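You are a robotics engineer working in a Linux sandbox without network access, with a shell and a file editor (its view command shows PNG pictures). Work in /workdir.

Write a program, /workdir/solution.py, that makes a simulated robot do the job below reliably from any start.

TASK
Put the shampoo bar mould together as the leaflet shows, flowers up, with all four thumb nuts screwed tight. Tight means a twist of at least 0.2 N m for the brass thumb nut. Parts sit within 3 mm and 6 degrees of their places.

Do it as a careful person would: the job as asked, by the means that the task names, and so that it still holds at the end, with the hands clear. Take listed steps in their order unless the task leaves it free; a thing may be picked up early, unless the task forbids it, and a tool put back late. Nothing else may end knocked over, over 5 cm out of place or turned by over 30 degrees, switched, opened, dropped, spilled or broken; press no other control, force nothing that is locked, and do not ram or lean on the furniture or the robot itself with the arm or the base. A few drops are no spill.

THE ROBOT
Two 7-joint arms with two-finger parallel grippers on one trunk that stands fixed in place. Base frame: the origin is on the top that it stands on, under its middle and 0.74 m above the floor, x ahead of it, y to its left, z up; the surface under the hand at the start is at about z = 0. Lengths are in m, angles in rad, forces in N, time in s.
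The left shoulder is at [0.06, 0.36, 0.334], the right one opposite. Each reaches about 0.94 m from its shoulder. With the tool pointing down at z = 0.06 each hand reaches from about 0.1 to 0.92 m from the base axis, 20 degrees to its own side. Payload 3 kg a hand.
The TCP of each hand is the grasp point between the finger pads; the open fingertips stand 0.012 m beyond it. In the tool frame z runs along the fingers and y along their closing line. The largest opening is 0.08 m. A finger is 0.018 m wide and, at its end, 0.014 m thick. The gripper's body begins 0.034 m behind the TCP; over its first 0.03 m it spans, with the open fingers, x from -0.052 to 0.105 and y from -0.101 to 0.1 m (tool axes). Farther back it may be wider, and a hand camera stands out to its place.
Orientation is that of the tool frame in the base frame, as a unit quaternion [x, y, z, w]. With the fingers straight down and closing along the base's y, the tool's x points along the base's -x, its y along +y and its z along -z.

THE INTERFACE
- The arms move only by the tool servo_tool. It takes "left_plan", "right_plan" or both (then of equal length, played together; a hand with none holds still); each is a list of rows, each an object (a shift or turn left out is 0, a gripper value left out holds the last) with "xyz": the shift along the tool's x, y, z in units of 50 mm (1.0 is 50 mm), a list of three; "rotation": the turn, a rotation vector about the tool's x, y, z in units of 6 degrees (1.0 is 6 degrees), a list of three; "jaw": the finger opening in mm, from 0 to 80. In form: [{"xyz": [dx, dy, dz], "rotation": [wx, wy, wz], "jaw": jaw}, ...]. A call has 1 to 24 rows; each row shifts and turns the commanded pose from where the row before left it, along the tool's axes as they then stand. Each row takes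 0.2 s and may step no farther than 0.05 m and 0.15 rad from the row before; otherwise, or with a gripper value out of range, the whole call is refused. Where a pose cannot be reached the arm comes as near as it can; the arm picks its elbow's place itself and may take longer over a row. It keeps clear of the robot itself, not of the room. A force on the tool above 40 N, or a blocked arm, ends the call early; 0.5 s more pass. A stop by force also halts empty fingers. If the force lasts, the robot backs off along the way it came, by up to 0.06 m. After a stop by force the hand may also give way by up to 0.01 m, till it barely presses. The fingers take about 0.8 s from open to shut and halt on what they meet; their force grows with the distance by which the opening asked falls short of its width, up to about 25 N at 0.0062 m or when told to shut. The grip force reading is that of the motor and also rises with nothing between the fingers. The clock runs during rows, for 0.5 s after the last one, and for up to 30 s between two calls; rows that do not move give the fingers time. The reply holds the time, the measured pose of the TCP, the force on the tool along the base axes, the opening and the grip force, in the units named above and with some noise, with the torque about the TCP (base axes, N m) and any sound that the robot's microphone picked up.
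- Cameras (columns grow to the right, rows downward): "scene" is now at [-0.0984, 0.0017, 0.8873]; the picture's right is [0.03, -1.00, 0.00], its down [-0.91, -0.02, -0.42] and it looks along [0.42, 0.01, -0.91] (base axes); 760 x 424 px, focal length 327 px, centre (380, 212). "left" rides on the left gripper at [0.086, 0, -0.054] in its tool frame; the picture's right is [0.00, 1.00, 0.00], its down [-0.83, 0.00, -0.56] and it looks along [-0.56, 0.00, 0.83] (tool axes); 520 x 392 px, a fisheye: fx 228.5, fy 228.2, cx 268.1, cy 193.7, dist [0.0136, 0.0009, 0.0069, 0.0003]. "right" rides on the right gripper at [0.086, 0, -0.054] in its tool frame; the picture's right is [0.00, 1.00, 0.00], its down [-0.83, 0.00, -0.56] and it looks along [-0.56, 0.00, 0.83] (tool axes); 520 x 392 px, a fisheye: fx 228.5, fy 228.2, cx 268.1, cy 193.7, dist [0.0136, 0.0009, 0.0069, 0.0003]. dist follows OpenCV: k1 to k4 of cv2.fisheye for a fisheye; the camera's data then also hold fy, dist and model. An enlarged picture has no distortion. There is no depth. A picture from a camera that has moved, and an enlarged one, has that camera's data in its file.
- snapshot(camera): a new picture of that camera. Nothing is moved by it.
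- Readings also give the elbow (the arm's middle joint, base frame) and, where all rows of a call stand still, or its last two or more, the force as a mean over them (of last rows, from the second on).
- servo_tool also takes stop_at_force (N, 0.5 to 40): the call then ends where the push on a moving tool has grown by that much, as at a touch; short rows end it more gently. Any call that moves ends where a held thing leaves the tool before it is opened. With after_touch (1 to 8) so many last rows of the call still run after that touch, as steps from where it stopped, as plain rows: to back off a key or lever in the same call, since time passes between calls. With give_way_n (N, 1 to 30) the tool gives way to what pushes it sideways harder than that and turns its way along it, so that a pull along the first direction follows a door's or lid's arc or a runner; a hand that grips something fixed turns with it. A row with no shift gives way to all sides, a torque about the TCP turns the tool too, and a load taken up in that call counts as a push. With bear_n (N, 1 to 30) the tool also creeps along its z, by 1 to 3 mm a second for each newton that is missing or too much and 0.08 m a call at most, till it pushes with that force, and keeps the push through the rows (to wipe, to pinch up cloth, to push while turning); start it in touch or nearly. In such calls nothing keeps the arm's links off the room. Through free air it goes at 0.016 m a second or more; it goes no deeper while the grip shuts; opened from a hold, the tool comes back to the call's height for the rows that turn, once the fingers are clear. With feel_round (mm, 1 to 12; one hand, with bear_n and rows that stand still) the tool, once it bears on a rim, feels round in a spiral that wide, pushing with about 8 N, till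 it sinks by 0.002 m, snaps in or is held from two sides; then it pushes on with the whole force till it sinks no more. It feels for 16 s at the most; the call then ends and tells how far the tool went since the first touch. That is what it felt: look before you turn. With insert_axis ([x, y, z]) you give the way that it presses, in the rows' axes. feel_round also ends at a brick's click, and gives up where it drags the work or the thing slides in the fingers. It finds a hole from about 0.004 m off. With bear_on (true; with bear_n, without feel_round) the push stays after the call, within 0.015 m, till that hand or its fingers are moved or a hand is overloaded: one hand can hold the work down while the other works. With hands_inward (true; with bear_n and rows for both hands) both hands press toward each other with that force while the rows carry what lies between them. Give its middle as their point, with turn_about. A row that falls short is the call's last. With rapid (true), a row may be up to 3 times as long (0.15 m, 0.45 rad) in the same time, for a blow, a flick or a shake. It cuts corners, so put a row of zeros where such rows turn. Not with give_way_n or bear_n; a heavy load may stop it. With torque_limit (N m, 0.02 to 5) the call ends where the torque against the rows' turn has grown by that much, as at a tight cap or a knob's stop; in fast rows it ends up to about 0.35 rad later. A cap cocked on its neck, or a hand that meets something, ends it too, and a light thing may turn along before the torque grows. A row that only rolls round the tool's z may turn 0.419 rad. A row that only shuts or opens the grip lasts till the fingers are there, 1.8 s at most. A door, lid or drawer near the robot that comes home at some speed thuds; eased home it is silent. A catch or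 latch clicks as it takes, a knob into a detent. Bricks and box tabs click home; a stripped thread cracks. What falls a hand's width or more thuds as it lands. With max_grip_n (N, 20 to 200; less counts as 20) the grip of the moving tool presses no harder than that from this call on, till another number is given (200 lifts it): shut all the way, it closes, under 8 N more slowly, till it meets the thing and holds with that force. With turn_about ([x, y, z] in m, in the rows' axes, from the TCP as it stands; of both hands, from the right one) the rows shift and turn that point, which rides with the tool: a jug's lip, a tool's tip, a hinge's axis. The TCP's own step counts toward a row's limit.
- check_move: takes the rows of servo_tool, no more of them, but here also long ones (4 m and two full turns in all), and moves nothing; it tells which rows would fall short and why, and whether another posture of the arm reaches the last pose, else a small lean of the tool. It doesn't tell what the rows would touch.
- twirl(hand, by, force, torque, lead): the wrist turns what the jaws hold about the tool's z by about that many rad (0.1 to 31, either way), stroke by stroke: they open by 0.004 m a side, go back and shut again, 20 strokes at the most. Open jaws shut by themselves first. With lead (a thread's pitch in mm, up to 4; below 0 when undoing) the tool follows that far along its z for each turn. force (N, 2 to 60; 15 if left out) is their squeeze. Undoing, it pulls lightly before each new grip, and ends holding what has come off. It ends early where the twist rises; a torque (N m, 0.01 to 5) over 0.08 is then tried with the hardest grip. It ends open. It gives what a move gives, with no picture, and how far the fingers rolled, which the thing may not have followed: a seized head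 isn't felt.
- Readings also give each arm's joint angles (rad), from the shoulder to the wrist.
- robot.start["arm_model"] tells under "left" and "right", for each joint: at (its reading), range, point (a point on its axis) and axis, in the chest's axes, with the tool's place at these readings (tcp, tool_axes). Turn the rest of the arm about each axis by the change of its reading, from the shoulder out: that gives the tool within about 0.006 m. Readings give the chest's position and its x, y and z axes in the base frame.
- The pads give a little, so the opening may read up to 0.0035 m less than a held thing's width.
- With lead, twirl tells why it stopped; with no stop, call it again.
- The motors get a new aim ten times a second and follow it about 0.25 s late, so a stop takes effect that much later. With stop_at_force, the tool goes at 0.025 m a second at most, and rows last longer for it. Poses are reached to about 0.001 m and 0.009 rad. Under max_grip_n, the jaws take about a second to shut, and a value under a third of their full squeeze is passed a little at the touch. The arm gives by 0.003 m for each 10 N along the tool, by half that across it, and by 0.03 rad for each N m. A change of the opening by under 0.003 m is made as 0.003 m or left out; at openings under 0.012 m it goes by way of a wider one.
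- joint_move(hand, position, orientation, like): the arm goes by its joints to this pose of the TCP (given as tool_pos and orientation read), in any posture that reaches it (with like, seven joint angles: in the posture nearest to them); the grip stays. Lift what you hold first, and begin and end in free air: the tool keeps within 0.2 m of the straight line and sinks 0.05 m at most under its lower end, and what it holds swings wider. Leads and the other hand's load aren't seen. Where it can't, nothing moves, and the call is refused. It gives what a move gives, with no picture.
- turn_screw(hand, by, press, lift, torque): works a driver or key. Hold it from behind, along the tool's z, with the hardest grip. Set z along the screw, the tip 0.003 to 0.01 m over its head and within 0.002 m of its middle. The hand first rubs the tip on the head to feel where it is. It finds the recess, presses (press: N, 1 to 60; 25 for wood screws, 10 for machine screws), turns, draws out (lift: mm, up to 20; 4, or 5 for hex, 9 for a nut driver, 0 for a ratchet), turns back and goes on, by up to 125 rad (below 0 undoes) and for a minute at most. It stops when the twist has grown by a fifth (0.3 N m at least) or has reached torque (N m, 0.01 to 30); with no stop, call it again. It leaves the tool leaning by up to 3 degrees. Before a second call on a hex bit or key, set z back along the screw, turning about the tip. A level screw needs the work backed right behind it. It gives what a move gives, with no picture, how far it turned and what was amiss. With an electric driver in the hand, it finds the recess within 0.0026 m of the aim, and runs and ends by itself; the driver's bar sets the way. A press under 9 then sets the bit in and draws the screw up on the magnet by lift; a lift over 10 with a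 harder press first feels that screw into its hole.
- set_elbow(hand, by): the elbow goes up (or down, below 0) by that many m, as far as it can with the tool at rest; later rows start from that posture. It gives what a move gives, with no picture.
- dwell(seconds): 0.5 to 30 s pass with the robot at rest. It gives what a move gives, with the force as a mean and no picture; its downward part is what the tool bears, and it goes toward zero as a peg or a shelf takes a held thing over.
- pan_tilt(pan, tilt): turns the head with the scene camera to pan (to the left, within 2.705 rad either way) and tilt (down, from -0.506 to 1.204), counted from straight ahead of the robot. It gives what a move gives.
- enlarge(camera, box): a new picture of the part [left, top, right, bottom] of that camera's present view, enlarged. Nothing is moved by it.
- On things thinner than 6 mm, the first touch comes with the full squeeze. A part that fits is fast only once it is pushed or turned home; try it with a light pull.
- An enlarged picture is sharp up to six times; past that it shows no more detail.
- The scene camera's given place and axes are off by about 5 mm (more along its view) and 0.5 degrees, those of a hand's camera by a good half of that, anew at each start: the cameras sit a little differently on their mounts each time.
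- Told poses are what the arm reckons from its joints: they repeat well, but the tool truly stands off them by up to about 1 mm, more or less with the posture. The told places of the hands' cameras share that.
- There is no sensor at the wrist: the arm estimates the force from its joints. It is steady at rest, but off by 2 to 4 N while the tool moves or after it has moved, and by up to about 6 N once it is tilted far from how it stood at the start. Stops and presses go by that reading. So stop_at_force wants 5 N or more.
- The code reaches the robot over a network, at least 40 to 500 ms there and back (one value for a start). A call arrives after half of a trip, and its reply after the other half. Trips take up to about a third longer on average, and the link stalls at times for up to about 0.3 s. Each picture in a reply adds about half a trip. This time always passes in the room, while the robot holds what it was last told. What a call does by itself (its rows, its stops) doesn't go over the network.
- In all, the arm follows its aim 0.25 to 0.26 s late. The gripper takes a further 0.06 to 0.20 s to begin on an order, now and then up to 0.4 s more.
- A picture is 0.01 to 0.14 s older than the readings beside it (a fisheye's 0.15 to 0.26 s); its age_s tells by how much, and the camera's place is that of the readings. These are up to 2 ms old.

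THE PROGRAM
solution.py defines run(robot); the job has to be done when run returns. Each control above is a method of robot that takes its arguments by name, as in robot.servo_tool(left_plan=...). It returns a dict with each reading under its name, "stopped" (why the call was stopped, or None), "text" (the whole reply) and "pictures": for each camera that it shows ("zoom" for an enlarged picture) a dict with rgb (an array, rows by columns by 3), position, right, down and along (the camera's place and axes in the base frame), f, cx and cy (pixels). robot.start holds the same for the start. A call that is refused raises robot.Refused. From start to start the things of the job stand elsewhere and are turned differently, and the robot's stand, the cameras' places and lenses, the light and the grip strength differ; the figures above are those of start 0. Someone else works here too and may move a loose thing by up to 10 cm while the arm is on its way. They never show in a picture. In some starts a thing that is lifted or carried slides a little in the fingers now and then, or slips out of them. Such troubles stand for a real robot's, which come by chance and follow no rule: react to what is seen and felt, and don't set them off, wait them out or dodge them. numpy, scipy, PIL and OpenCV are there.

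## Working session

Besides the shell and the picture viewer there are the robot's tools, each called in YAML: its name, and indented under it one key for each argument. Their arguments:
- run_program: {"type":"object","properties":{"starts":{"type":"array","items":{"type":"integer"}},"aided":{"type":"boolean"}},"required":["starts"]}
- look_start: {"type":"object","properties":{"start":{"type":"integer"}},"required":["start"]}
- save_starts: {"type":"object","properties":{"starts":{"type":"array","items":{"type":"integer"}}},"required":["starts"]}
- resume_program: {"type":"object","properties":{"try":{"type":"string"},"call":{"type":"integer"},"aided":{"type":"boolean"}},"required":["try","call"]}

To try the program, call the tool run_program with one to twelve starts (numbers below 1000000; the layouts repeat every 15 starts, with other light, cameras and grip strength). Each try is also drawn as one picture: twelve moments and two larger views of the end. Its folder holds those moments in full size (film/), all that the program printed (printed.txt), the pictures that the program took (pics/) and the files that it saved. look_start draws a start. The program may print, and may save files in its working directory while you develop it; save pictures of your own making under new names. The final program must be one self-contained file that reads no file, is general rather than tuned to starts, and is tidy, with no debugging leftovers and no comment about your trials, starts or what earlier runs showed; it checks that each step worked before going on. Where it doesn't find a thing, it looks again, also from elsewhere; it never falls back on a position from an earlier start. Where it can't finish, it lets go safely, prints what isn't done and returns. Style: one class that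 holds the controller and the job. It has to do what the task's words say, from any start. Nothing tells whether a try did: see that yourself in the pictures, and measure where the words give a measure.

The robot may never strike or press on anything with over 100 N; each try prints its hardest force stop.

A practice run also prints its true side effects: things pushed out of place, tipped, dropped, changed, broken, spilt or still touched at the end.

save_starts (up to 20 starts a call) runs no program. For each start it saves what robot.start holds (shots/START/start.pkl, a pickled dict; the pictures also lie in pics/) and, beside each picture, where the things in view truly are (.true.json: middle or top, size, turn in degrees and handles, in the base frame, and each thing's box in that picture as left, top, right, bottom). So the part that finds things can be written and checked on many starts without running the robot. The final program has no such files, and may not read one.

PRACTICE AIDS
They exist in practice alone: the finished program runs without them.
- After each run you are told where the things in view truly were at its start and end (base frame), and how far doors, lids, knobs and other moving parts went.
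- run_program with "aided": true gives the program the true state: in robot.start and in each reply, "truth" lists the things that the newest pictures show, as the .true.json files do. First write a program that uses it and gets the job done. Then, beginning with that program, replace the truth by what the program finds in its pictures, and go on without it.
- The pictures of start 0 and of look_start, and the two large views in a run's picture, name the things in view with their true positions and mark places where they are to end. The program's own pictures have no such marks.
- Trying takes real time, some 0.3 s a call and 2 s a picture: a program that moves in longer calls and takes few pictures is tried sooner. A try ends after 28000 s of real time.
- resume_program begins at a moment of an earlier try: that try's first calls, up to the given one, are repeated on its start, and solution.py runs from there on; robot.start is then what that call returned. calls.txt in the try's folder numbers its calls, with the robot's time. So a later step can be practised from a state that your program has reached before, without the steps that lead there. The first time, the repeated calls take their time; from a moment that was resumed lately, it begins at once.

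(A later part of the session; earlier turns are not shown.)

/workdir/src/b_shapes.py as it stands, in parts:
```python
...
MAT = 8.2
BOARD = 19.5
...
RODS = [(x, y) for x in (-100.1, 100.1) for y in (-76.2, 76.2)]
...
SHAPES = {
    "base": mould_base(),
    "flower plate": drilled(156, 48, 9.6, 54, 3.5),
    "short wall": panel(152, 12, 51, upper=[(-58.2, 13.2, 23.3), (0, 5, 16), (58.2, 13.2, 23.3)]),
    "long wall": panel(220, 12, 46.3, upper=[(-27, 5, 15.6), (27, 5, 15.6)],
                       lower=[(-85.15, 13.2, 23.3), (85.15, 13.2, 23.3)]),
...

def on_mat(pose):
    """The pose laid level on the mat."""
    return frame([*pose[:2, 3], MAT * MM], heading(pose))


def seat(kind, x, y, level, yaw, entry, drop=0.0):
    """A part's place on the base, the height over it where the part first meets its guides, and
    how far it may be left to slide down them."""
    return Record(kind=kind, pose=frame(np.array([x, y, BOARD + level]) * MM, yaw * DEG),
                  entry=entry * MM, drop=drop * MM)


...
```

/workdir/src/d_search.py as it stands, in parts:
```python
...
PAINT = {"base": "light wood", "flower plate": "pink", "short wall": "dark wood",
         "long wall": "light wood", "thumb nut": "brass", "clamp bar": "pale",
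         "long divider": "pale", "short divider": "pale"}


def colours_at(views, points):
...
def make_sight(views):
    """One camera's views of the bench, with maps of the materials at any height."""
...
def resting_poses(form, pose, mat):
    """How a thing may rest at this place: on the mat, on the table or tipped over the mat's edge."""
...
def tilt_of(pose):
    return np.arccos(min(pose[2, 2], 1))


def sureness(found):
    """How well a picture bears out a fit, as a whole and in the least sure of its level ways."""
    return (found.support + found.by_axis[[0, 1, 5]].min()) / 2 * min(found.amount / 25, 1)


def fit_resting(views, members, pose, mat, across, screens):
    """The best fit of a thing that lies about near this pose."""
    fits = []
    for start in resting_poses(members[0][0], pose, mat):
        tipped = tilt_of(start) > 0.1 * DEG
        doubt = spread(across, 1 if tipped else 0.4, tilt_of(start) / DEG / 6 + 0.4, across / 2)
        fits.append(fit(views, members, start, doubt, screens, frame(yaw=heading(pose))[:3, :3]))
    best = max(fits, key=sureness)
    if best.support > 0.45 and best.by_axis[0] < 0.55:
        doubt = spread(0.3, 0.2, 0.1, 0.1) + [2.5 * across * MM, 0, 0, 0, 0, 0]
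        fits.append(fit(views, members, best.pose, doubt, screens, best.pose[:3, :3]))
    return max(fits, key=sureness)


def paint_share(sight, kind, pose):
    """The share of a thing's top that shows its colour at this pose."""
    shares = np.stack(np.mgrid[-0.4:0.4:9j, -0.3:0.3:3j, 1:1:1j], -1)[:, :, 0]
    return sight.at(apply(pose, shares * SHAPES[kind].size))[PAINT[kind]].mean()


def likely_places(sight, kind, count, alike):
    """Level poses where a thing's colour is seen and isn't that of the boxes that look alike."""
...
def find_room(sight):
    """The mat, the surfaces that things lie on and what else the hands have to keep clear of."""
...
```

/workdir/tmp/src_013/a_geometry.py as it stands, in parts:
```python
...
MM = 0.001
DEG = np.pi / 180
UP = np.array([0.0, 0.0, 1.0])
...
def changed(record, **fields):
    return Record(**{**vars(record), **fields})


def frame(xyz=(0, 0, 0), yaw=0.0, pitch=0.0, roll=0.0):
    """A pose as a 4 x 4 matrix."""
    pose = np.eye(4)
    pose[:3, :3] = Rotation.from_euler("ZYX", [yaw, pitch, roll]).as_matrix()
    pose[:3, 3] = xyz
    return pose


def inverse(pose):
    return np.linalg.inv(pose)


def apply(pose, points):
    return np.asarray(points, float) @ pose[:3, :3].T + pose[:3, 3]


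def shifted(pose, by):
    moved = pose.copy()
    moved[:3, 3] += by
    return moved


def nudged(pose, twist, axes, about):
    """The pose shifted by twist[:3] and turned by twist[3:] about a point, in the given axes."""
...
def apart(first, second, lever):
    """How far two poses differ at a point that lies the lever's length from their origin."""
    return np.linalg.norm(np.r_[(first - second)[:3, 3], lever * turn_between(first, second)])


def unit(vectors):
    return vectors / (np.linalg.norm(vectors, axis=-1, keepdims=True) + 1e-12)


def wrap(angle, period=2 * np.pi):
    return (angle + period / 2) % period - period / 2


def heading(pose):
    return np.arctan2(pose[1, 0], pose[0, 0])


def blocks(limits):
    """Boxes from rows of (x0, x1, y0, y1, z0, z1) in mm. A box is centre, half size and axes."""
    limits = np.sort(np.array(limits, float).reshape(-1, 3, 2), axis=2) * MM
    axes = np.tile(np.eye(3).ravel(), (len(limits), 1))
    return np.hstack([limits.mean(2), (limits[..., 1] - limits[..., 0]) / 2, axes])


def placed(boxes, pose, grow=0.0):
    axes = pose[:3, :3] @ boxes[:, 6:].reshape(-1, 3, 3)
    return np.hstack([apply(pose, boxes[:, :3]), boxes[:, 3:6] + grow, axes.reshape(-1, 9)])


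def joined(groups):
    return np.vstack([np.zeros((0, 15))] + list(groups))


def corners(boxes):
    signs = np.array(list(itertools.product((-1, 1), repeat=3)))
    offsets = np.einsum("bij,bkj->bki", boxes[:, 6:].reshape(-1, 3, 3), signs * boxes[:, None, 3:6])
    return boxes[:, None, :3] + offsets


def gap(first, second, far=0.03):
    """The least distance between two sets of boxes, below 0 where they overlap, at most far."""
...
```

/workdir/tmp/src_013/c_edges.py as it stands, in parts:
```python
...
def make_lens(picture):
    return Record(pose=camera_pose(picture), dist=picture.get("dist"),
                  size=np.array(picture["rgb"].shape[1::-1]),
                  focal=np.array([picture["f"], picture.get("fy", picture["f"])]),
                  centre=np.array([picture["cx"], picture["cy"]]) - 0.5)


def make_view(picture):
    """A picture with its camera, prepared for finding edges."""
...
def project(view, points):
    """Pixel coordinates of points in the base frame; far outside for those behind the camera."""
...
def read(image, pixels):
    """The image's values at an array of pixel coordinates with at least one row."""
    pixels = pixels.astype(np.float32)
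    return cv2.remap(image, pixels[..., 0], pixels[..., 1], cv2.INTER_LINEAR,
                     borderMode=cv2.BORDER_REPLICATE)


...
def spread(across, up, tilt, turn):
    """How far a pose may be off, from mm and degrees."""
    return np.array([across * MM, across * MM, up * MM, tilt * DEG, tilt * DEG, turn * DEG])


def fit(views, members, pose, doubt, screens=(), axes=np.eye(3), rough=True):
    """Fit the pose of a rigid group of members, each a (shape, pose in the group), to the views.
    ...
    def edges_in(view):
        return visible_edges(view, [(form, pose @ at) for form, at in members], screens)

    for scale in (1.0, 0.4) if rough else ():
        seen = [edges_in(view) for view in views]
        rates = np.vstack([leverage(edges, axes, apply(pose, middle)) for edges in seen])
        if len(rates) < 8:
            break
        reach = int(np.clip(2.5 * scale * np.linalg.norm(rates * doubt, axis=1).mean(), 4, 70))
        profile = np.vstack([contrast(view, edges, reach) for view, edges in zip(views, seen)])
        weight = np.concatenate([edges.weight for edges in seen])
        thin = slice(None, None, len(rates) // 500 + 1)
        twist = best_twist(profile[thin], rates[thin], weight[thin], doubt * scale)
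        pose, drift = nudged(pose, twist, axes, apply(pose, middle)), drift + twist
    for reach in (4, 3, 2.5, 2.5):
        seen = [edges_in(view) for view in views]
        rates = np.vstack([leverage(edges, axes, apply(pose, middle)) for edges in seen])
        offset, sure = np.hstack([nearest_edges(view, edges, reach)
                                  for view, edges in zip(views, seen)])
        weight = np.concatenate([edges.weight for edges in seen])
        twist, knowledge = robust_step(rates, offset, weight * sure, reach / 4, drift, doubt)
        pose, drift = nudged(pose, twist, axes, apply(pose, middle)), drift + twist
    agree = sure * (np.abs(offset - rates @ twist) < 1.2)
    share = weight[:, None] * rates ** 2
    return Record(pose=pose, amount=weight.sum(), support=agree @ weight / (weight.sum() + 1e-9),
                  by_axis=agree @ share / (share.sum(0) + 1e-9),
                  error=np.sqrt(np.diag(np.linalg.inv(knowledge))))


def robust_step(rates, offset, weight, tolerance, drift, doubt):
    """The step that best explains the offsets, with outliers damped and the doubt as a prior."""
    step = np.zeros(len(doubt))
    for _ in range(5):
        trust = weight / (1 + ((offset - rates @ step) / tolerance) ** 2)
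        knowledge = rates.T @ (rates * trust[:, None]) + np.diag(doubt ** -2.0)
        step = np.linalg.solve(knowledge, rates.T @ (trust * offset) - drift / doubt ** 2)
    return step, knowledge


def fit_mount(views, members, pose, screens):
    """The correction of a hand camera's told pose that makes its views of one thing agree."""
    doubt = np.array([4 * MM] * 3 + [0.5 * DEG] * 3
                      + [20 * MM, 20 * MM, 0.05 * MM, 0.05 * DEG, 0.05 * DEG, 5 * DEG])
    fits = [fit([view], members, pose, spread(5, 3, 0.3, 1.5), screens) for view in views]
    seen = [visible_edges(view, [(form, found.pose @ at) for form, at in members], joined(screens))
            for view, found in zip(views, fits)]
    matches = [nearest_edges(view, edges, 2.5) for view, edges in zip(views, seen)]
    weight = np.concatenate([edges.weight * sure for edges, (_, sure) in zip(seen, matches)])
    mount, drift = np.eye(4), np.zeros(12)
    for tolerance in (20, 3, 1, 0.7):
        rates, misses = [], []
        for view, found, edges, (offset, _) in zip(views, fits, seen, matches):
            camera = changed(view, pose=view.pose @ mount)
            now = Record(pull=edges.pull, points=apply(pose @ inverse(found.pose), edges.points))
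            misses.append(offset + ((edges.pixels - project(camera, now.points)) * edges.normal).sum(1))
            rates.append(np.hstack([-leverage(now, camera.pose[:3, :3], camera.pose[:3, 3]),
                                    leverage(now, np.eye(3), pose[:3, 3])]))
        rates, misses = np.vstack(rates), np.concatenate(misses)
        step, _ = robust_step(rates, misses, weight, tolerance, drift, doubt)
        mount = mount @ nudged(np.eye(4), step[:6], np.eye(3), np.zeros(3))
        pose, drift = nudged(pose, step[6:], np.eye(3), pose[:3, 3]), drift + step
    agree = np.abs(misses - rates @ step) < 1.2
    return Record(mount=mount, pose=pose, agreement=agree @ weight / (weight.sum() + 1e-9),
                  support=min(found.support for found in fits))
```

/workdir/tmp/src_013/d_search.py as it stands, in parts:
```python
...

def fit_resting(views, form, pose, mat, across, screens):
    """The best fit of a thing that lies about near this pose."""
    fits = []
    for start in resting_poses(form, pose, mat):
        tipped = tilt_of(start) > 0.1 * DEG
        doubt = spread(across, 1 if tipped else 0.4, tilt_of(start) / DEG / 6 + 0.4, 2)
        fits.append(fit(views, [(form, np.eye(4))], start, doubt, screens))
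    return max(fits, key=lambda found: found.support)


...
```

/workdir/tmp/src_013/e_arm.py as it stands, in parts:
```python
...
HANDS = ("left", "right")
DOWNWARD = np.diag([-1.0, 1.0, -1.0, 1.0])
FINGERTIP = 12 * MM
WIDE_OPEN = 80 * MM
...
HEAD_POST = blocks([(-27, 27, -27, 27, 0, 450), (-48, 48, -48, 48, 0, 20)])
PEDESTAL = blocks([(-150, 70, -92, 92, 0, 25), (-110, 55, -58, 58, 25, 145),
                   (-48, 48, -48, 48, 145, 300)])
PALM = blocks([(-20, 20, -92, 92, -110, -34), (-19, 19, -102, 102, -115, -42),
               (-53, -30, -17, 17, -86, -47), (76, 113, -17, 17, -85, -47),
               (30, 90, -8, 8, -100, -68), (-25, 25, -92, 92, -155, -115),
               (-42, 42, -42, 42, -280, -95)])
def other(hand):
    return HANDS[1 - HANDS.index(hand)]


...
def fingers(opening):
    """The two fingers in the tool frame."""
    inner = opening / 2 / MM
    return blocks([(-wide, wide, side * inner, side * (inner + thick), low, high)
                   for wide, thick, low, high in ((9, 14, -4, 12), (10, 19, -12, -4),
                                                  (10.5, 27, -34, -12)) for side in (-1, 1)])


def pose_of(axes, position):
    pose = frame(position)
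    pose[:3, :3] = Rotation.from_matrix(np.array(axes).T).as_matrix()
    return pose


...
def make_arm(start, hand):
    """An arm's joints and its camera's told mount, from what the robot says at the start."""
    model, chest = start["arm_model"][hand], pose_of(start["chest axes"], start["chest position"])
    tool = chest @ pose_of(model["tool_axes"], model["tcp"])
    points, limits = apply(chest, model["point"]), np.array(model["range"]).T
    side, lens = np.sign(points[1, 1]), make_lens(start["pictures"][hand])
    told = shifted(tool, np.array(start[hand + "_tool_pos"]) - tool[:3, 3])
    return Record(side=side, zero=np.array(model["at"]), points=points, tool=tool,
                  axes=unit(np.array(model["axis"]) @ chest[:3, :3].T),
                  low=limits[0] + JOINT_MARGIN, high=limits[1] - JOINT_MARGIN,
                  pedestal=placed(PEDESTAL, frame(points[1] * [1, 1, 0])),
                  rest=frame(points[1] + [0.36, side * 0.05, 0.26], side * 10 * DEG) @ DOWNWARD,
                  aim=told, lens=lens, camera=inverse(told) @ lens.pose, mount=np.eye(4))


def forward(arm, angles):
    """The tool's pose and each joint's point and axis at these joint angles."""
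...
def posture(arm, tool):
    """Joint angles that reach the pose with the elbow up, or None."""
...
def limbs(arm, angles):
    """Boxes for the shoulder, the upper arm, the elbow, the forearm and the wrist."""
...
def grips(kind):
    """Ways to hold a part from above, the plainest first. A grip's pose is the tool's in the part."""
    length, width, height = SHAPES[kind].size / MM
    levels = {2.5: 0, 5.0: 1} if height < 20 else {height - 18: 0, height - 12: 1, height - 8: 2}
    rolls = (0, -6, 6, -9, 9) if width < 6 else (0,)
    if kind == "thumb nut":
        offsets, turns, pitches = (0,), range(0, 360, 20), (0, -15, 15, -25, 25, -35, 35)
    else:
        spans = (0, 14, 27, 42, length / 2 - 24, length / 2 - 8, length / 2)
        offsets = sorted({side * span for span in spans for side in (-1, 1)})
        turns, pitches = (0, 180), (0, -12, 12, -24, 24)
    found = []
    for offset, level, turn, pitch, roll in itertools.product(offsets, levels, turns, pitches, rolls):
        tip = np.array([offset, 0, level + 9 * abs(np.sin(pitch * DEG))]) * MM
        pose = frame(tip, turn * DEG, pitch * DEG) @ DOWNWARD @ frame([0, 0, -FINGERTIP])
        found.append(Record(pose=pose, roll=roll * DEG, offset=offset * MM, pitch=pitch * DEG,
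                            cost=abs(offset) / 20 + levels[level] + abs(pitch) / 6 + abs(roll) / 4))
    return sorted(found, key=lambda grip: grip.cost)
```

View /workdir/tmp/m.png

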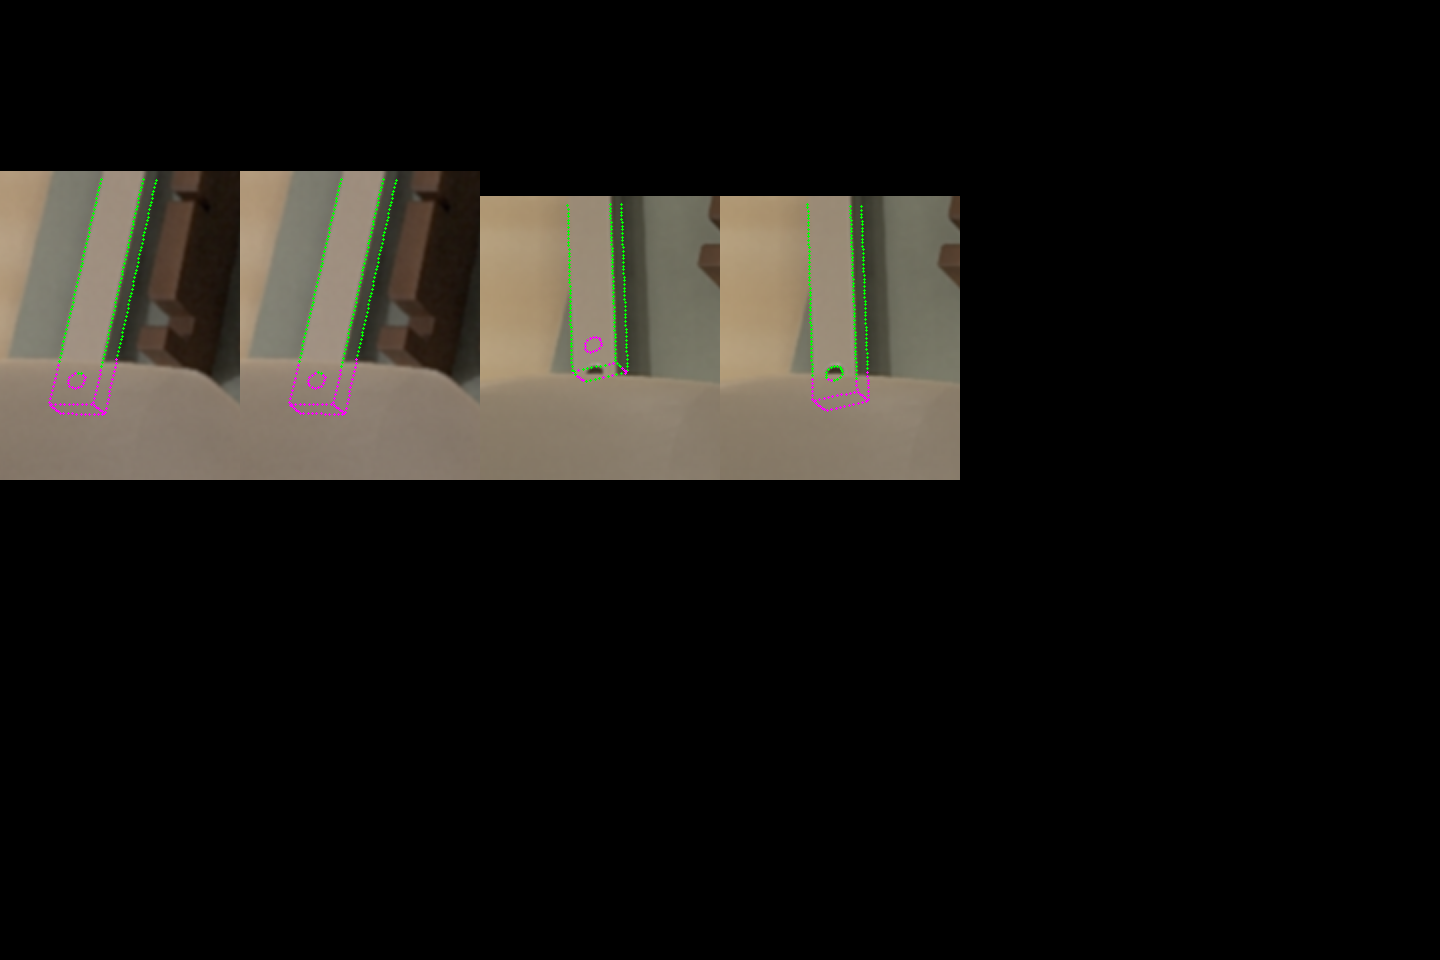

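```bash
cd /workdir && python - <<'E'
p='src/c_edges.py'
s=open(p).read()
s=s.replace("reach = int(np.clip(2.5 * scale * np.linalg.norm(rates * doubt, axis=1).mean(), 4, 70))","reach = int(np.clip(2 * scale * np.linalg.norm(rates * doubt, axis=1).max(), 4, 70))")
s=s.replace('''    return Record(pose=pose, amount=weight.sum(), support=agree @ weight / (weight.sum() + 1e-9),
                  by_axis=agree @ share / (share.sum(0) + 1e-9),
                  error=np.sqrt(np.diag(np.linalg.inv(knowledge))))''','''    return Record(pose=pose, amount=weight.sum(), support=agree @ weight / (weight.sum() + 1e-9),
                  by_axis=agree @ share / (share.sum(0) + 1e-9))''')
s=s.replace("twist, knowledge = robust_step(","twist = robust_step(").replace("    return step, knowledge","    return step").replace("step, _ = robust_step(","step = robust_step(")
s=s.rstrip('\n')+'\n\n\n'
open(p,'w').write(s)

p='src/b_shapes.py'
s=open(p).read()
i=s.index('def seat(')
s=s[:i]+'''def make_seat(kind, x, y, level, yaw, entry, drop, proud=2.0):
    """A part's place on the base, with three heights over it: where the part first meets its
    guides, from where it may be left to slide down them, and where it may come to rest."""
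    return Record(kind=kind, pose=frame(np.array([x, y, BOARD + level]) * MM, yaw * DEG),
                  entry=entry * MM, drop=drop * MM, proud=proud * MM)


SEATS = [
    *(make_seat("flower plate", 0, y, 0, 0, 10, 6.5) for y in (-27, 27)),
    *(make_seat("short wall", x, 0, -5, 90, 15, 1.5) for x in (-85.15, 85.15)),
    *(make_seat("long wall", 0, y, 0, 0, 46, 6) for y in (-58.2, 58.2)),
    make_seat("long divider", 0, 0, 0, 0, 46, 4),
    *(make_seat("short divider", x, 0, 10.2, 90, 36, 6) for x in (-27, 27)),
    *(make_seat("clamp bar", x, 0, 46.8, 90, 24, 10) for x in (-100.1, 100.1)),
    *(make_seat("thumb nut", x, y, 59.0, 0, 11.5, 8, 10.5) for x, y in RODS),
]


'''
open(p,'w').write(s)

p='src/e_arm.py'
s=open(p).read()
s=s.replace('''    levels = {2.5: 0, 5.0: 1} if height < 20 else {height - 18: 0, height - 12: 1, height - 8: 2}
    rolls = (0, -6, 6, -9, 9) if width < 6 else (0,)
''','''    levels = [2.5, 5.0, 7.5] if height < 20 else [height - 18, height - 12, height - 8]
    rolls = (0, -6, 6, -9, 9) if width < 6 else (0, -9, 9) if 15 < width < 30 else (0,)
''').replace("levels[level]","1.5 * levels.index(level)")
s=s.replace("                  aim=told, lens=lens,","                  lookout=frame(points[1] + [0.36, side * 0.01, 0.03], -side * 100 * DEG) @ DOWNWARD,\n                  aim=told, lens=lens,")
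s=s.rstrip('\n')+'\n\n\n'
open(p,'w').write(s)
E
cat > src/m_job.py <<'E'
# ---------------------------------------------------------------- the controller and the job

TRAVEL_HEIGHT = 0.21
HOVER = 0.06
NEAR = 0.025
DITHERS = np.array([(0, 0, 0), (0.8, 0.5, 0), (-0.8, -0.5, 0), (0.8, -0.5, 0), (-0.8, 0.5, 0)]) * MM
THREAD_PITCH = 1 * MM
ROLL_STEP = 0.415
NUT_OPENING = 34 * MM
TIGHT = 0.24
ATTEMPTS = 6


class MouldAssembler:
    """Moves the arms, keeps track of the parts and does the leaflet's steps in their order.

    A step that goes wrong raises RuntimeError; the hand then withdraws, the bench is surveyed
    anew and the step is planned again from what is seen.
    """

    def __init__(self, robot):
        self.robot, self.reading = robot, robot.start
        self.arms = {hand: make_arm(robot.start, hand) for hand in HANDS}
        self.head_error = np.eye(4)
        self.working = None
        self.held = None
        self.room = None
        self.base = None
        self.holders = joined([])
        self.loose = []
        self.fitted = 0
        self.refused = []

    # ------------------------------------------------------------ moving

    def call(self, control, **arguments):
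        try:
            reply = getattr(self.robot, control)(**arguments)
        except self.robot.Refused as refusal:
            self.reading = self.robot.dwell(seconds=0.5)
            for hand in HANDS:
                self.arms[hand].aim = self.tool(hand)
            raise RuntimeError(f"{control} was refused: {refusal}") from refusal
        if "left_tool_pos" in reply:
            self.reading = reply
        return reply

    def tool(self, hand):
        turn = Rotation.from_quat(self.reading[hand + "_orientation"]).as_matrix()
        return pose_of(turn.T, self.reading[hand + "_tool_pos"])

    def opening(self, hand):
        return self.reading[hand + "_grip_width"]

    def angles(self, hand):
        return np.array(self.reading[hand + "_joint angles"])

    def servo(self, hand, rows, **options):
        """Play some rows. Tells whether nothing stopped them."""
        return not self.call("servo_tool", **{hand + "_plan": rows}, **options)["stopped"]

    def slide(self, hand, target, step=0.04, rest=0, jaw=None, **options):
        """Move in a straight line, then stand for some rows. Tells whether the hand got there.

        The rows count from the pose last commanded, so that the servo's errors don't add up.
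        """
        arm = self.arms[hand]
        start, move = arm.aim, inverse(arm.aim) @ target
        shift, turn = move[:3, 3], Rotation.from_matrix(move[:3, :3]).as_rotvec()
        count = min(int(max(np.linalg.norm(shift) / step, np.linalg.norm(turn) / 0.12)) + 1, 24 - rest)
        rows = [{"xyz": (Rotation.from_rotvec(-turn * index / count).apply(shift)
                         / count / 0.05).tolist(), "rotation": (turn / count / (6 * DEG)).tolist()}
                for index in range(count)] + [{"xyz": [0, 0, 0]} for _ in range(rest)]
        if jaw is not None:
            rows[0].update(jaw_row(jaw))
        free = self.servo(hand, rows, **options)
        if not free:
            done = (inverse(start) @ self.tool(hand))[:3, 3] @ shift / (shift @ shift + 1e-6)
            target = nudged(start, done * np.r_[shift, turn], start[:3, :3], start[:3, 3])
        arrived = apart(self.tool(hand), target, 0.08) < 6 * MM
        arm.aim = target if arrived else self.tool(hand)
        return arrived and free

    def reach(self, hand, target, **options):
        """Slide to a pose that has to be reached."""
        if not self.slide(hand, target, **options):
            self.refused.append((hand, target))
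            raise RuntimeError("the hand was held up on its way")

    def overhead(self, hand, tool):
        """A pose at travelling height over this one, moved away from the shoulder if need be."""
        arm = self.arms[hand]
        outward = unit((tool[:3, 3] - arm.points[1]) * [1, 1, 0])
        rise = max(TRAVEL_HEIGHT - tool[2, 3], 0) * UP
        poses = (shifted(tool, rise + out * outward) for out in (0, 0.02, 0.04, 0.07, 0.1, -0.03))
        return next((pose for pose in poses if posture(arm, pose) is not None), None)

    def swing(self, hand, target):
        """Go by the joints through free air, by way of the bench's middle where that is clearer."""
        arm, obstacles = self.arms[hand], self.obstacles(hand)
        load = joined([PALM, fingers(self.opening(hand)), self.held_boxes(hand, np.eye(4))])
        start, end = self.angles(hand), posture(arm, target)
        middle = posture(arm, frame([0.33, 0, 0.3], -arm.side * 50 * DEG) @ DOWNWARD)
        middle[6] = (start[6] + end[6]) / 2

        def room(route):
            return min(gap(placed(load, forward(arm, angles)[0]), obstacles)
                       for first, last in zip([start] + route, route)
                       for angles in np.linspace(first, last, 10)[1:-1])

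        for angles in max([[end], [middle, end]], key=room):
            pose = target if angles is end else forward(arm, angles)[0]
            reply = self.call("joint_move", hand=hand, position=pose[:3, 3].tolist(),
                              orientation=Rotation.from_matrix(pose[:3, :3]).as_quat().tolist(),
                              like=angles.tolist())
            arm.aim = self.tool(hand) if reply["stopped"] else pose
            if reply["stopped"]:
                raise RuntimeError("the arm was held up on its way")

    def rise(self, hand):
        aim = self.arms[hand].aim
        if aim[2, 3] < TRAVEL_HEIGHT - 0.02:
            above = self.overhead(hand, aim)
            if above is None or aim[2, 3] < 0.125 and apart(above * [1, 1, 1, 0], aim * [1, 1, 1, 0], 0) > 0:
                pass
            self.reach(hand, shifted(aim, 0.08 * UP) if above is None else above, step=0.045)

    def park(self, hand):
        arm = self.arms[hand]
        if apart(self.tool(hand), arm.rest, 0.05) > 0.02:
            self.rise(hand)
            try:
                self.swing(hand, arm.rest)
            except RuntimeError:
                self.slide(hand, shifted(arm.aim, 0.1 * unit((arm.rest - arm.aim)[:3, 3])))
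                self.swing(hand, arm.rest)

    def travel(self, hand, target):
        """Bring the hand over the target at travelling height, with the other arm out of the way."""
        above = self.overhead(hand, target)
        if above is None:
            raise RuntimeError("a pose is out of reach")
        self.park(other(hand))
        self.working = hand
        self.rise(hand)
        try:
            self.swing(hand, above)
        except RuntimeError:
            self.refused.append((hand, target))
            raise

    # ------------------------------------------------------------ what is where

    def mould(self):
        """The base and what is fitted to it, as (shape, pose on the base)."""
        return [(SHAPES["base"], np.eye(4))] + [(SHAPES[seat.kind], seat.pose)
                                                for seat in SEATS[:self.fitted]]

    def mould_boxes(self):
        if self.base is None:
            return joined([])
        return joined(placed(form.boxes, self.base @ at) for form, at in self.mould())

    def loose_boxes(self, without=None):
        return joined(boxes_of(part) for part in self.loose if part is not without)

    def carries(self, hand):
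        return self.held is not None and self.held.hand == hand

    def held_boxes(self, hand, tool):
        return placed(boxes_of(self.held), tool) if self.carries(hand) else joined([])

    def parked_boxes(self, hand, margin):
        arm = self.arms[hand]
        return placed(joined([arm.pedestal, limbs(arm, posture(arm, arm.rest))]), np.eye(4), margin)

    def obstacles(self, hand, without=None):
        """What stands in this hand's way once the other arm is parked; the bench is left out."""
        idle = self.parked_boxes(other(hand), 0)
        idle[len(PEDESTAL):, 3:6] += 0.02
        return joined([HEAD_POST, idle, self.holders, self.mould_boxes(), self.loose_boxes(without)]
                      + ([self.room.fixtures] if self.room else []))

    def missing(self, kind):
        """How many parts of a kind are still needed and not known of."""
        known = self.loose + ([self.held] if self.held else [])
        return (sum(seat.kind == kind for seat in SEATS[self.fitted:])
                - sum(part.kind == kind for part in known))

    def proud(self, seat, pose):
        """How high a part at this pose stands over its seat, at its higher end."""
        ends = np.outer([-0.5, 0.5], SHAPES[seat.kind].size * [1, 0, 0])
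        return apply(inverse(self.base @ seat.pose) @ pose, ends)[:, 2].max()

    # ------------------------------------------------------------ looking

    def enlarge(self, camera, lens, boxes):
        pixels = project(lens, corners(boxes).reshape(-1, 3))
        low = np.clip(pixels.min(0), 0, lens.size - 40)
        high = np.clip(pixels.max(0), low + 40, lens.size)
        box = [int(value) for value in (*low, *high)]
        return make_view(self.call("enlarge", camera=camera, box=box)["pictures"]["zoom"])

    def look(self, hand, at=None):
        """A view from a hand's camera, enlarged round some boxes if they are given."""
        arm = self.arms[hand]
        if at is None:
            view = make_view(self.call("snapshot", camera=hand)["pictures"][hand])
        else:
            view = self.enlarge(hand, changed(arm.lens, pose=self.tool(hand) @ arm.camera), at)
        view.tool = self.tool(hand)
        view.tool[:3, :3] = view.pose[:3, :3] @ arm.camera[:3, :3].T
        view.pose = view.tool @ arm.camera @ arm.mount
        view.screens = placed(joined([fingers(self.opening(hand)), PALM[:2]]), view.tool, MM)
        return view

    def head_sight(self):
        """The whole bench as the head sees it, with the arms out of the way."""
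        for hand in sorted(HANDS, key=lambda hand: hand != self.working):
            self.park(hand)
        lens = make_lens(self.call("snapshot", camera="scene")["pictures"]["scene"])
        views = [self.enlarge("scene", lens, blocks([(*x, *y, 0, 0)]))
                 for x in ((-20, 330), (290, 640)) for y in ((-560, 70), (30, 660))]
        return make_sight([changed(view, pose=inverse(self.head_error) @ view.pose) for view in views])

    def hand_sight(self, hand):
        """One half of the bench as a hand sees it from that end."""
        arm = self.arms[hand]
        self.travel(hand, arm.lookout)
        self.servo(hand, [jaw_row(WIDE_OPEN)])
        return make_sight([self.look(hand, blocks([(*x, *arm.side * np.array(y), 0, 0)]))
                           for x in ((0, 330), (290, 600)) for y in ((-100, 280), (240, 560))])

    def find_base(self, sight):
        """Look for the base where it was last seen, then anywhere, turned as little as may be."""
        def near(pose):
            return fit(sight.views, self.mould(), on_mat(pose), spread(5, 0.4, 0.2, 2))

        known = self.base is not None
        found = known and near(self.base)
        if not found or sureness(found) < 0.6:
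            before = heading(self.base) if known else 0
            fits = [near(frame(pose[:3, 3], before + wrap(heading(pose) - before, np.pi)))
                    for pose in likely_places(sight, "base", 4, joined([]))]
            found = max(fits, key=sureness, default=None)
        if not found or sureness(found) < 0.5:
            raise RuntimeError("the base isn't seen")
        self.base = found.pose

    def admit(self, part):
        """Count a part among the loose ones if one is missing and nothing else is in its place."""
        others = joined([self.loose_boxes(), self.mould_boxes()])
        if self.missing(part.kind) > 0 and gap(boxes_of(part), others) > -3 * MM:
            self.loose.append(part)

    def find_parts(self, sight):
        for kind in KINDS:
            if not self.missing(kind):
                continue
            alike = [boxes_of(part) for part in self.loose if PAINT[part.kind] == PAINT[kind]]
            alike.append(self.mould_boxes() if PAINT[kind] != "brass" else joined([]))
            if PAINT[kind] == "pale":
                alike += [self.room.leaflet] + [self.parked_boxes(hand, 0.015) for hand in HANDS]
            for pose in likely_places(sight, kind, 12, joined(alike)):
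                if not self.missing(kind):
                    break
                found = fit_resting(sight.views, SHAPES[kind], pose, self.room.mat, 5,
                                    [self.loose_boxes(), self.mould_boxes()])
                if sureness(found) > 0.58 and paint_share(sight, kind, found.pose) > 0.5:
                    self.admit(Record(kind=kind, pose=found.pose))

    def survey(self):
        """Find the base and the loose parts anew; the hands look for what the head doesn't see."""
        sight = self.head_sight()
        self.room = self.room or find_room(sight)
        self.find_base(sight)
        remembered, self.loose = self.loose, []
        self.find_parts(sight)
        for part in remembered:
            self.admit(part)
        for hand in sorted(HANDS, key=lambda hand: (hand == "left") == (self.missing("thumb nut") > 0)):
            if any(self.missing(kind) for kind in KINDS) and not self.carries(hand):
                self.find_parts(self.hand_sight(hand))

    def calibrate(self, hand):
        """Learn how the hand's camera sits on its mount from views of the base at several turns."""
        arm, views = self.arms[hand], []
        arm.mount = np.eye(4)
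        offset = (self.base[:3, 3] - arm.points[1]) * [1, 1, 0]
        place = arm.points[1] * [1, 1, 0] + unit(offset) * max(np.linalg.norm(offset), 0.34)
        for turn in (-130, -40, 50):
            yaw = np.arctan2(offset[1], offset[0]) + arm.side * turn * DEG
            self.travel(hand, frame(place + TRAVEL_HEIGHT * UP, yaw) @ DOWNWARD)
            views.append(self.look(hand, placed(SHAPES["base"].boxes, self.base, 0.025)))
        rough = fit(views, self.mould(), self.base, spread(10, 0.5, 0.2, 2))
        found = fit_mount(views, self.mould(), on_mat(rough.pose))
        if found.agreement < 0.7 or found.support < 0.5:
            raise RuntimeError("the base isn't seen as it should be")
        arm.mount, self.base = found.mount, found.pose

    def measure_base(self, hand, view, doubt):
        found = fit([view], self.mould(), on_mat(self.base), spread(doubt, 0.5, 0.1, doubt / 4),
                    [self.loose_boxes(), self.held_boxes(hand, view.tool)], rough=doubt > 1)
        if found.support < 0.5:
            raise RuntimeError("the base isn't where it was")
        self.base = found.pose

    def measure_loose(self, view, part, across):
        """Correct the pose of a part that lies about. Tells whether it was seen there."""
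        screens = [self.loose_boxes(part), self.mould_boxes(), self.holders]
        form = SHAPES[part.kind]
        if part.pose[2, 3] > 2 * MAT * MM:
            found = fit([view], [(form, np.eye(4))], part.pose, spread(2, 2, 2, 1), screens)
        else:
            found = fit_resting([view], form, part.pose, self.room.mat, across, screens)
        if sureness(found) > 0.45:
            part.pose = found.pose
        return sureness(found) > 0.45

    def measure_held(self, view):
        """Find how the part sits between the fingers: as it was gripped, unless it has slid."""
        held, thin = self.held, SHAPES[self.held.kind].size[1] < 15 * MM
        firm, slid = (fit([view], [(SHAPES[held.kind], np.eye(4))], view.tool @ held.gripped,
                          np.array([3 * MM, 0.4 * MM, give * MM, 0.4 * DEG, give * DEG, 0.4 * DEG]),
                          [self.mould_boxes()], view.tool[:3, :3]) for give in (0.5 if thin else 1.5, 4))
        found = slid if slid.support > firm.support + 0.08 else firm
        if found.support < 0.4:
            raise RuntimeError(f"the {held.kind} isn't seen in the hand")
        held.pose = inverse(view.tool) @ found.pose
        if found is slid:
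            held.gripped = held.pose

    def measure_seated(self, hand, seat, doubt):
        """The pose of the part in a seat, which its guides hold in place but for its height."""
        view = self.look(hand)
        self.measure_base(hand, view, doubt)
        others = joined(placed(form.boxes, self.base @ at) for form, at in self.mould()
                        if at is not seat.pose)
        start = self.base @ shifted(seat.pose, seat.proud / 2.5 * UP)
        found = fit([view], [(SHAPES[seat.kind], np.eye(4))], start, spread(0.4, 3, 1, 0.3), [others])
        if found.support < 0.4:
            raise RuntimeError(f"the {seat.kind} isn't seen in its place")
        return found.pose

    # ------------------------------------------------------------ planning

    def hand_room(self, tool, opening, obstacles):
        """The least distance between the hand and the obstacles; below 0 if it meets the bench."""
        boxes = joined([placed(fingers(opening), tool), placed(PALM, tool, 1.5 * MM)])
        return gap(boxes, obstacles, 0.008) if gap(boxes, self.room.bench, 0.002) > MM else -1.0

    def was_refused(self, hand, tool):
        return any(hand == tried and np.abs(tool - pose)[:3, :3].max() < 0.15
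                   and np.abs(tool - pose)[:2, 3].max() < 0.012 + 0.06 * np.abs(tool[:2, 2]).max()
                   for tried, pose in self.refused)

    def approach(self, hand, tool, way, kind, obstacles):
        """How the hand can come to a pose and leave it along a way, and at what cost, or None."""
        arm, width = self.arms[hand], SHAPES[kind].size[1]
        openings = [max(width + 2 * play * MM, 12 * MM) for play in (2.5, 4.5, 7)]
        near = joined([obstacles, arm.pedestal])
        if self.hand_room(tool, openings[0], near) < 0.7 * MM or self.was_refused(hand, tool):
            return None
        hover = shifted(tool, HOVER * way)
        postures = [posture(arm, tool)]
        above = None if postures[0] is None else self.overhead(hand, hover)
        if above is None:
            return None
        postures += [posture(arm, hover), posture(arm, above)]
        if postures[1] is None:
            return None
        room, opening = max((min(self.hand_room(tool, opening, near), (opening - width) / 2), opening)
                            for opening in openings)
        elbow_room = min(gap(joined([limbs(arm, angles), placed(PALM[-2:], pose)]), obstacles, 0.04)
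                         for angles, pose in zip(postures, (tool, hover, above)))
        if min(elbow_room, self.hand_room(shifted(tool, 0.02 * way), opening, near),
               self.hand_room(hover, opening + 8 * MM, near),
               self.hand_room(above, opening, near)) < 0.7 * MM:
            return None
        _, _, swivel, bend, twist, _, _ = postures[0]
        strain = abs(swivel) + abs(twist) + 2 * max(bend - 2.85, 1.1 - bend, 0)
        return Record(tool=tool, way=way, opening=opening, hover=hover,
                      cost=0.6 * (7 - room / MM) + 0.12 * (40 - elbow_room / MM) + strain)

    def pick_up(self, hand, part, grip, obstacles):
        pinch = apply(part.pose, grip.pose[:3, 3])
        gripping = part.pose @ grip.pose
        tool = nudged(gripping, np.r_[0, 0, 0, grip.roll, 0, 0], gripping[:3, :3], pinch)
        on_base = np.all(np.abs(apply(inverse(self.base), pinch)[:2]) < SHAPES["base"].size[:2] / 2)
        return self.approach(hand, tool, UP if on_base else -tool[:3, 2], part.kind, obstacles)

    def set_down(self, hand, kind, goal, hold, obstacles, drop=0.0):
        """The approach that brings a part to the goal, given the tool's pose in the part."""
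        for height in np.arange(0, drop + 0.1 * MM, 0.5 * MM):
            tool = shifted(goal @ hold, height * UP)
            if gap(placed(fingers(SHAPES[kind].size[1] + 5 * MM), tool), obstacles, 2 * MM) > MM:
                found = self.approach(hand, tool, UP, kind, obstacles)
                return found and changed(found, height=height, cost=found.cost + height / MM / 3)
        return None

    def picks(self, part, ways, obstacles):
        """The hands and grips that can take the part, the plainest grip first."""
        if part is self.held:
            yield Record(hand=part.hand, part=part, grip=Record(pose=inverse(part.pose), cost=0), cost=0)
            return
        for grip, hand in itertools.product(ways, HANDS):
            pick = self.pick_up(hand, part, grip, obstacles[hand])
            if pick:
                yield Record(hand=hand, part=part, grip=grip, pick=pick,
                             cost=grip.cost + pick.cost + 1.5 * (hand != self.working))

    def plan(self, picks, goals, obstacles, drop=0.0):
        """The best of the picks for taking their part to one of the goal poses, or None."""
        best = None
        for start in picks:
            if best and start.grip.cost >= min(best.cost, best.grip.cost + 4):
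                break
            for goal in goals:
                put = (not best or start.cost < best.cost) and self.set_down(
                    start.hand, start.part.kind, goal, start.grip.pose, obstacles[start.hand], drop)
                if put and (not best or start.cost + put.cost < best.cost):
                    best = changed(start, put=put, goal=goal, cost=start.cost + put.cost)
        return best

    def plan_fitting(self, part, seat, obstacles):
        if part is not self.held and tilt_of(part.pose) > 8 * DEG:
            return None
        nut = seat.kind == "thumb nut"
        goals = [self.base @ seat.pose @ frame(yaw=turn * DEG)
                 for turn in range(0, 360, 90 if nut else 180)]
        ways = [grip for grip in grips(part.kind)
                if abs(grip.offset) < 45 * MM and not (nut and (grip.pitch or grip.roll))]
        return self.plan(self.picks(part, ways, obstacles), goals, obstacles, seat.drop)

    def free_spots(self, kind, obstacles):
        """Poses on the mat where a part has room, the roomiest first."""
        mat, form = self.room.mat, SHAPES[kind]
        spots = []
        for x, y, turn in itertools.product(np.arange(-0.13, 0.14, 0.04), np.arange(-0.36, 0.37, 0.04),
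                                            (0,) if kind == "thumb nut" else (0, 45, 90, 135)):
            pose = frame([x, y, MAT * MM], turn * DEG)
            if np.all(np.abs(corners(placed(form.boxes, pose))[..., :2]) < mat.half - 5 * MM):
                room = gap(placed(form.boxes, mat.pose @ pose), obstacles, 0.06)
                spots += [(0.05 * abs(y) - room, mat.pose @ pose)] * (room > 0.02)
        return [pose for _, pose in sorted(spots, key=lambda spot: spot[0])]

    def plan_staging(self, part, seat, obstacles):
        """A move that sets the part down on a free spot, from where it can be fitted."""
        picks = list(itertools.islice(self.picks(part, grips(part.kind), obstacles), 40))
        picks = sorted(picks, key=lambda pick: pick.cost)[:12]
        turns = range(0, 360, 90 if part.kind == "thumb nut" else 180)
        for spot in self.free_spots(part.kind, obstacles["left"])[:20] if picks else ():
            plan = self.plan(picks, [spot @ frame(yaw=turn * DEG) for turn in turns], obstacles)
            if plan and (seat is None
                         or self.plan_fitting(Record(kind=part.kind, pose=spot), seat, obstacles)):
                return plan
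        return None

    def choose(self, seat):
        """The next move toward filling a seat, and whether it ends in that seat."""
        parts = [self.held] if self.held else [part for part in self.loose if part.kind == seat.kind]
        scenes = [(part, {hand: self.obstacles(hand, part) for hand in HANDS}) for part in parts]
        plans = list(filter(None, (self.plan_fitting(part, seat, around) for part, around in scenes)))
        if plans:
            return min(plans, key=lambda plan: plan.cost), True
        plan = next(filter(None, (self.plan_staging(part, seat, around) for part, around in scenes)), None)
        if not plan:
            self.refused = []
            raise RuntimeError(f"no {seat.kind} is found that can be taken")
        return plan, False

    def plan_turning(self, seat):
        """The hand that can sweep farthest round a nut, its first pose and how many steps it has."""
        centre, sweeps = self.nut_centre(seat), []
        for hand, arm in self.arms.items():
            obstacles, offset = self.obstacles(hand), centre - arm.points[1]
            middle = np.arctan2(offset[1], offset[0]) + arm.side * (arm.low[6] + arm.high[6]) / 2
            yaws = middle - ROLL_STEP * np.arange(-5, 6)
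            ways = [self.approach(hand, frame(centre, yaw) @ DOWNWARD, UP, seat.kind, obstacles)
                    for yaw in yaws]
            for _, run in itertools.groupby(zip(yaws, ways), key=lambda pair: pair[1] is None):
                run = [(yaw, way.cost) for yaw, way in run if way]
                if len(run) > 2:
                    cost = max(cost for _, cost in run) - 3 * len(run) + 1.5 * (hand != self.working)
                    sweeps.append(Record(hand=hand, yaw=run[0][0], steps=len(run) - 1, cost=cost))
        if not sweeps:
            self.refused = []
            raise RuntimeError("no hand has room to turn a thumb nut")
        return min(sweeps, key=lambda sweep: sweep.cost)

    # ------------------------------------------------------------ handling

    def holding(self):
        width = SHAPES[self.held.kind].size[1]
        return max(width - 4.5 * MM, 0.5 * MM) < self.opening(self.held.hand) < width + 2 * MM

    def check_grip(self):
        if not self.holding():
            raise RuntimeError(f"the {self.held.kind} isn't in the fingers")

    def close_in(self, plan):
        """Bring the open fingers near the part, looking until it stays where it is seen."""
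        hand, part, pick = plan.hand, plan.part, plan.pick
        self.travel(hand, pick.hover)
        self.reach(hand, pick.hover, jaw=pick.opening + 8 * MM, rest=1)
        for look in range(4):
            view = self.look(hand)
            if not self.measure_loose(view, part, 2 if look else 5):
                self.loose = [lying for lying in self.loose if lying is not part]
                raise RuntimeError(f"the {part.kind} isn't where it was")
            for lying in () if look else self.loose:
                if lying is not part and gap(boxes_of(lying), boxes_of(part), 0.05) < 0.05:
                    self.measure_loose(view, lying, 3)
            pick = self.pick_up(hand, part, plan.grip, self.obstacles(hand, part))
            if not pick:
                return None
            near = shifted(pick.tool, NEAR * pick.way)
            if apart(near, self.arms[hand].aim, 0.05) < 2 * MM:
                return pick
            self.reach(hand, near, step=0.015, jaw=pick.opening, rest=1)
        raise RuntimeError(f"the {part.kind} doesn't stay in its place")

    def take(self, plan):
        """Grip the part and lift it. Tells whether the plan still held at a close look."""
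        hand, part, pick = plan.hand, plan.part, self.close_in(plan)
        if not pick:
            return False
        self.reach(hand, pick.tool, step=0.005, stop_at_force=8)
        self.loose = [lying for lying in self.loose if lying is not part]
        gripped = inverse(plan.grip.pose)
        self.held = Record(kind=part.kind, hand=hand, pose=gripped, gripped=gripped)
        self.servo(hand, [jaw_row(0)])
        self.check_grip()
        self.reach(hand, shifted(pick.tool, 0.015 * pick.way), step=0.005, stop_at_force=15)
        self.reach(hand, pick.hover)
        self.check_grip()
        return True

    def release(self, hand, opening):
        self.servo(hand, [jaw_row(opening)])
        self.held = None
        self.reach(hand, shifted(self.arms[hand].aim, HOVER * UP), step=0.025, rest=1)

    def stage(self, plan):
        """Set the held part down on the free spot that the plan names."""
        hand, kind = plan.hand, self.held.kind
        self.travel(hand, plan.put.hover)
        self.reach(hand, shifted(plan.put.tool, 0.04 * UP), rest=1)
        self.check_grip()
        self.measure_held(self.look(hand))
        tool = plan.goal @ inverse(self.held.pose)
        self.reach(hand, shifted(tool, 0.012 * UP), step=0.02)
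        self.slide(hand, shifted(tool, -0.5 * MM * UP), step=0.004, stop_at_force=6)
        self.loose.append(Record(kind=kind, pose=plan.goal))
        self.release(hand, plan.put.opening)

    def measure_fitting(self, hand, doubt):
        self.check_grip()
        view = self.look(hand)
        self.measure_base(hand, view, doubt)
        self.measure_held(view)

    def line_up(self, hand, seat, goal):
        """Hold the part just over its guides, looking again until it needs no correction."""
        for look in range(4):
            put = self.set_down(hand, seat.kind, self.base @ goal, inverse(self.held.pose),
                                self.obstacles(hand), seat.drop)
            if not put:
                raise RuntimeError(f"the {seat.kind} can't be fitted as it is held")
            put.ready = shifted(put.tool, (seat.entry - put.height + 7 * MM) * UP)
            if look == 3 or look and apart(put.ready, self.arms[hand].aim, 0.1) < 2.5 * MM:
                return put
            self.reach(hand, put.ready, rest=1)
            self.measure_fitting(hand, 1)

    def lower(self, plan, seat):
        """Lower the held part until its guides have it, a hair aside each time that it is blocked."""
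        hand, goal = plan.hand, inverse(self.base) @ plan.goal
        self.travel(hand, shifted(plan.put.tool, seat.entry * UP))
        self.measure_fitting(hand, 4)
        for dither in DITHERS:
            put = self.line_up(hand, seat, goal)
            aside = plan.goal[:3, :3] @ dither
            self.reach(hand, shifted(put.ready, aside - 3 * MM * UP))
            self.slide(hand, shifted(put.tool, aside - (put.height == 0) * MM * UP), step=0.005,
                       stop_at_force=9)
            self.measure_fitting(hand, 1)
            if self.proud(seat, self.tool(hand) @ self.held.pose) < seat.drop + 1.5 * MM:
                return put
            self.slide(hand, shifted(self.arms[hand].aim, (put.ready - self.tool(hand))[2, 3] * UP),
                       step=0.01)
        self.refused.append((hand, put.tool))
        raise RuntimeError(f"the {seat.kind} doesn't go in")

    def insert(self, plan, seat):
        """Fit the held part and let go; if it sticks on its way down, press it home."""
        hand, put = plan.hand, self.lower(plan, seat)
        self.release(hand, put.opening)
        clear, pose = self.arms[hand].aim, self.measure_seated(hand, seat, 1)
        for force in (10, 20):
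            if self.proud(seat, pose) > seat.proud:
                self.servo(hand, [jaw_row(0)])
                self.slide(hand, shifted(put.tool, -put.height * UP), step=0.005, stop_at_force=force)
                self.reach(hand, clear, jaw=put.opening, rest=2)
                pose = self.measure_seated(hand, seat, 1)
        if self.proud(seat, pose) > seat.proud + MM:
            self.loose.append(Record(kind=seat.kind, pose=pose))
            raise RuntimeError(f"the {seat.kind} doesn't sit in its place")
        self.fitted += 1

    # ------------------------------------------------------------ turning the nuts

    def nut_centre(self, seat):
        """Where the hand holds a nut on its rod: with the fingertips just clear of the bar."""
        return apply(self.base @ seat.pose, (FINGERTIP + 3 * MM) * UP)

    def straddle(self, seat):
        """Bring the open fingers round a nut on its rod. Gives the sweep that they can make."""
        sweep = self.plan_turning(seat)
        hover = frame(self.nut_centre(seat) + 0.035 * UP, sweep.yaw) @ DOWNWARD
        self.travel(sweep.hand, hover)
        self.reach(sweep.hand, hover, jaw=NUT_OPENING, rest=1)
        self.centre_on(sweep, seat, 3)
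        return sweep

    def centre_on(self, sweep, seat, doubt):
        """Look at a nut on its rod and centre the hand on it. Gives the angle left to its seat."""
        height = self.proud(seat, self.measure_seated(sweep.hand, seat, doubt))
        self.reach(sweep.hand, frame(self.nut_centre(seat), sweep.yaw) @ DOWNWARD, step=0.005,
                   stop_at_force=10)
        return height / THREAD_PITCH * 2 * np.pi

    def run_down(self, seat):
        """Spin a nut down its rod to just over the bar, which would tip if it were pressed yet."""
        sweep = self.straddle(seat)
        hand = sweep.hand
        for _ in range(80 // sweep.steps):
            steps = int((self.centre_on(sweep, seat, 1) - 1.6 * np.pi) / ROLL_STEP)
            if steps < 6:
                self.reach(hand, shifted(self.arms[hand].aim, HOVER * UP), step=0.025)
                return
            for done in range(0, min(steps, 4 * sweep.steps), sweep.steps):
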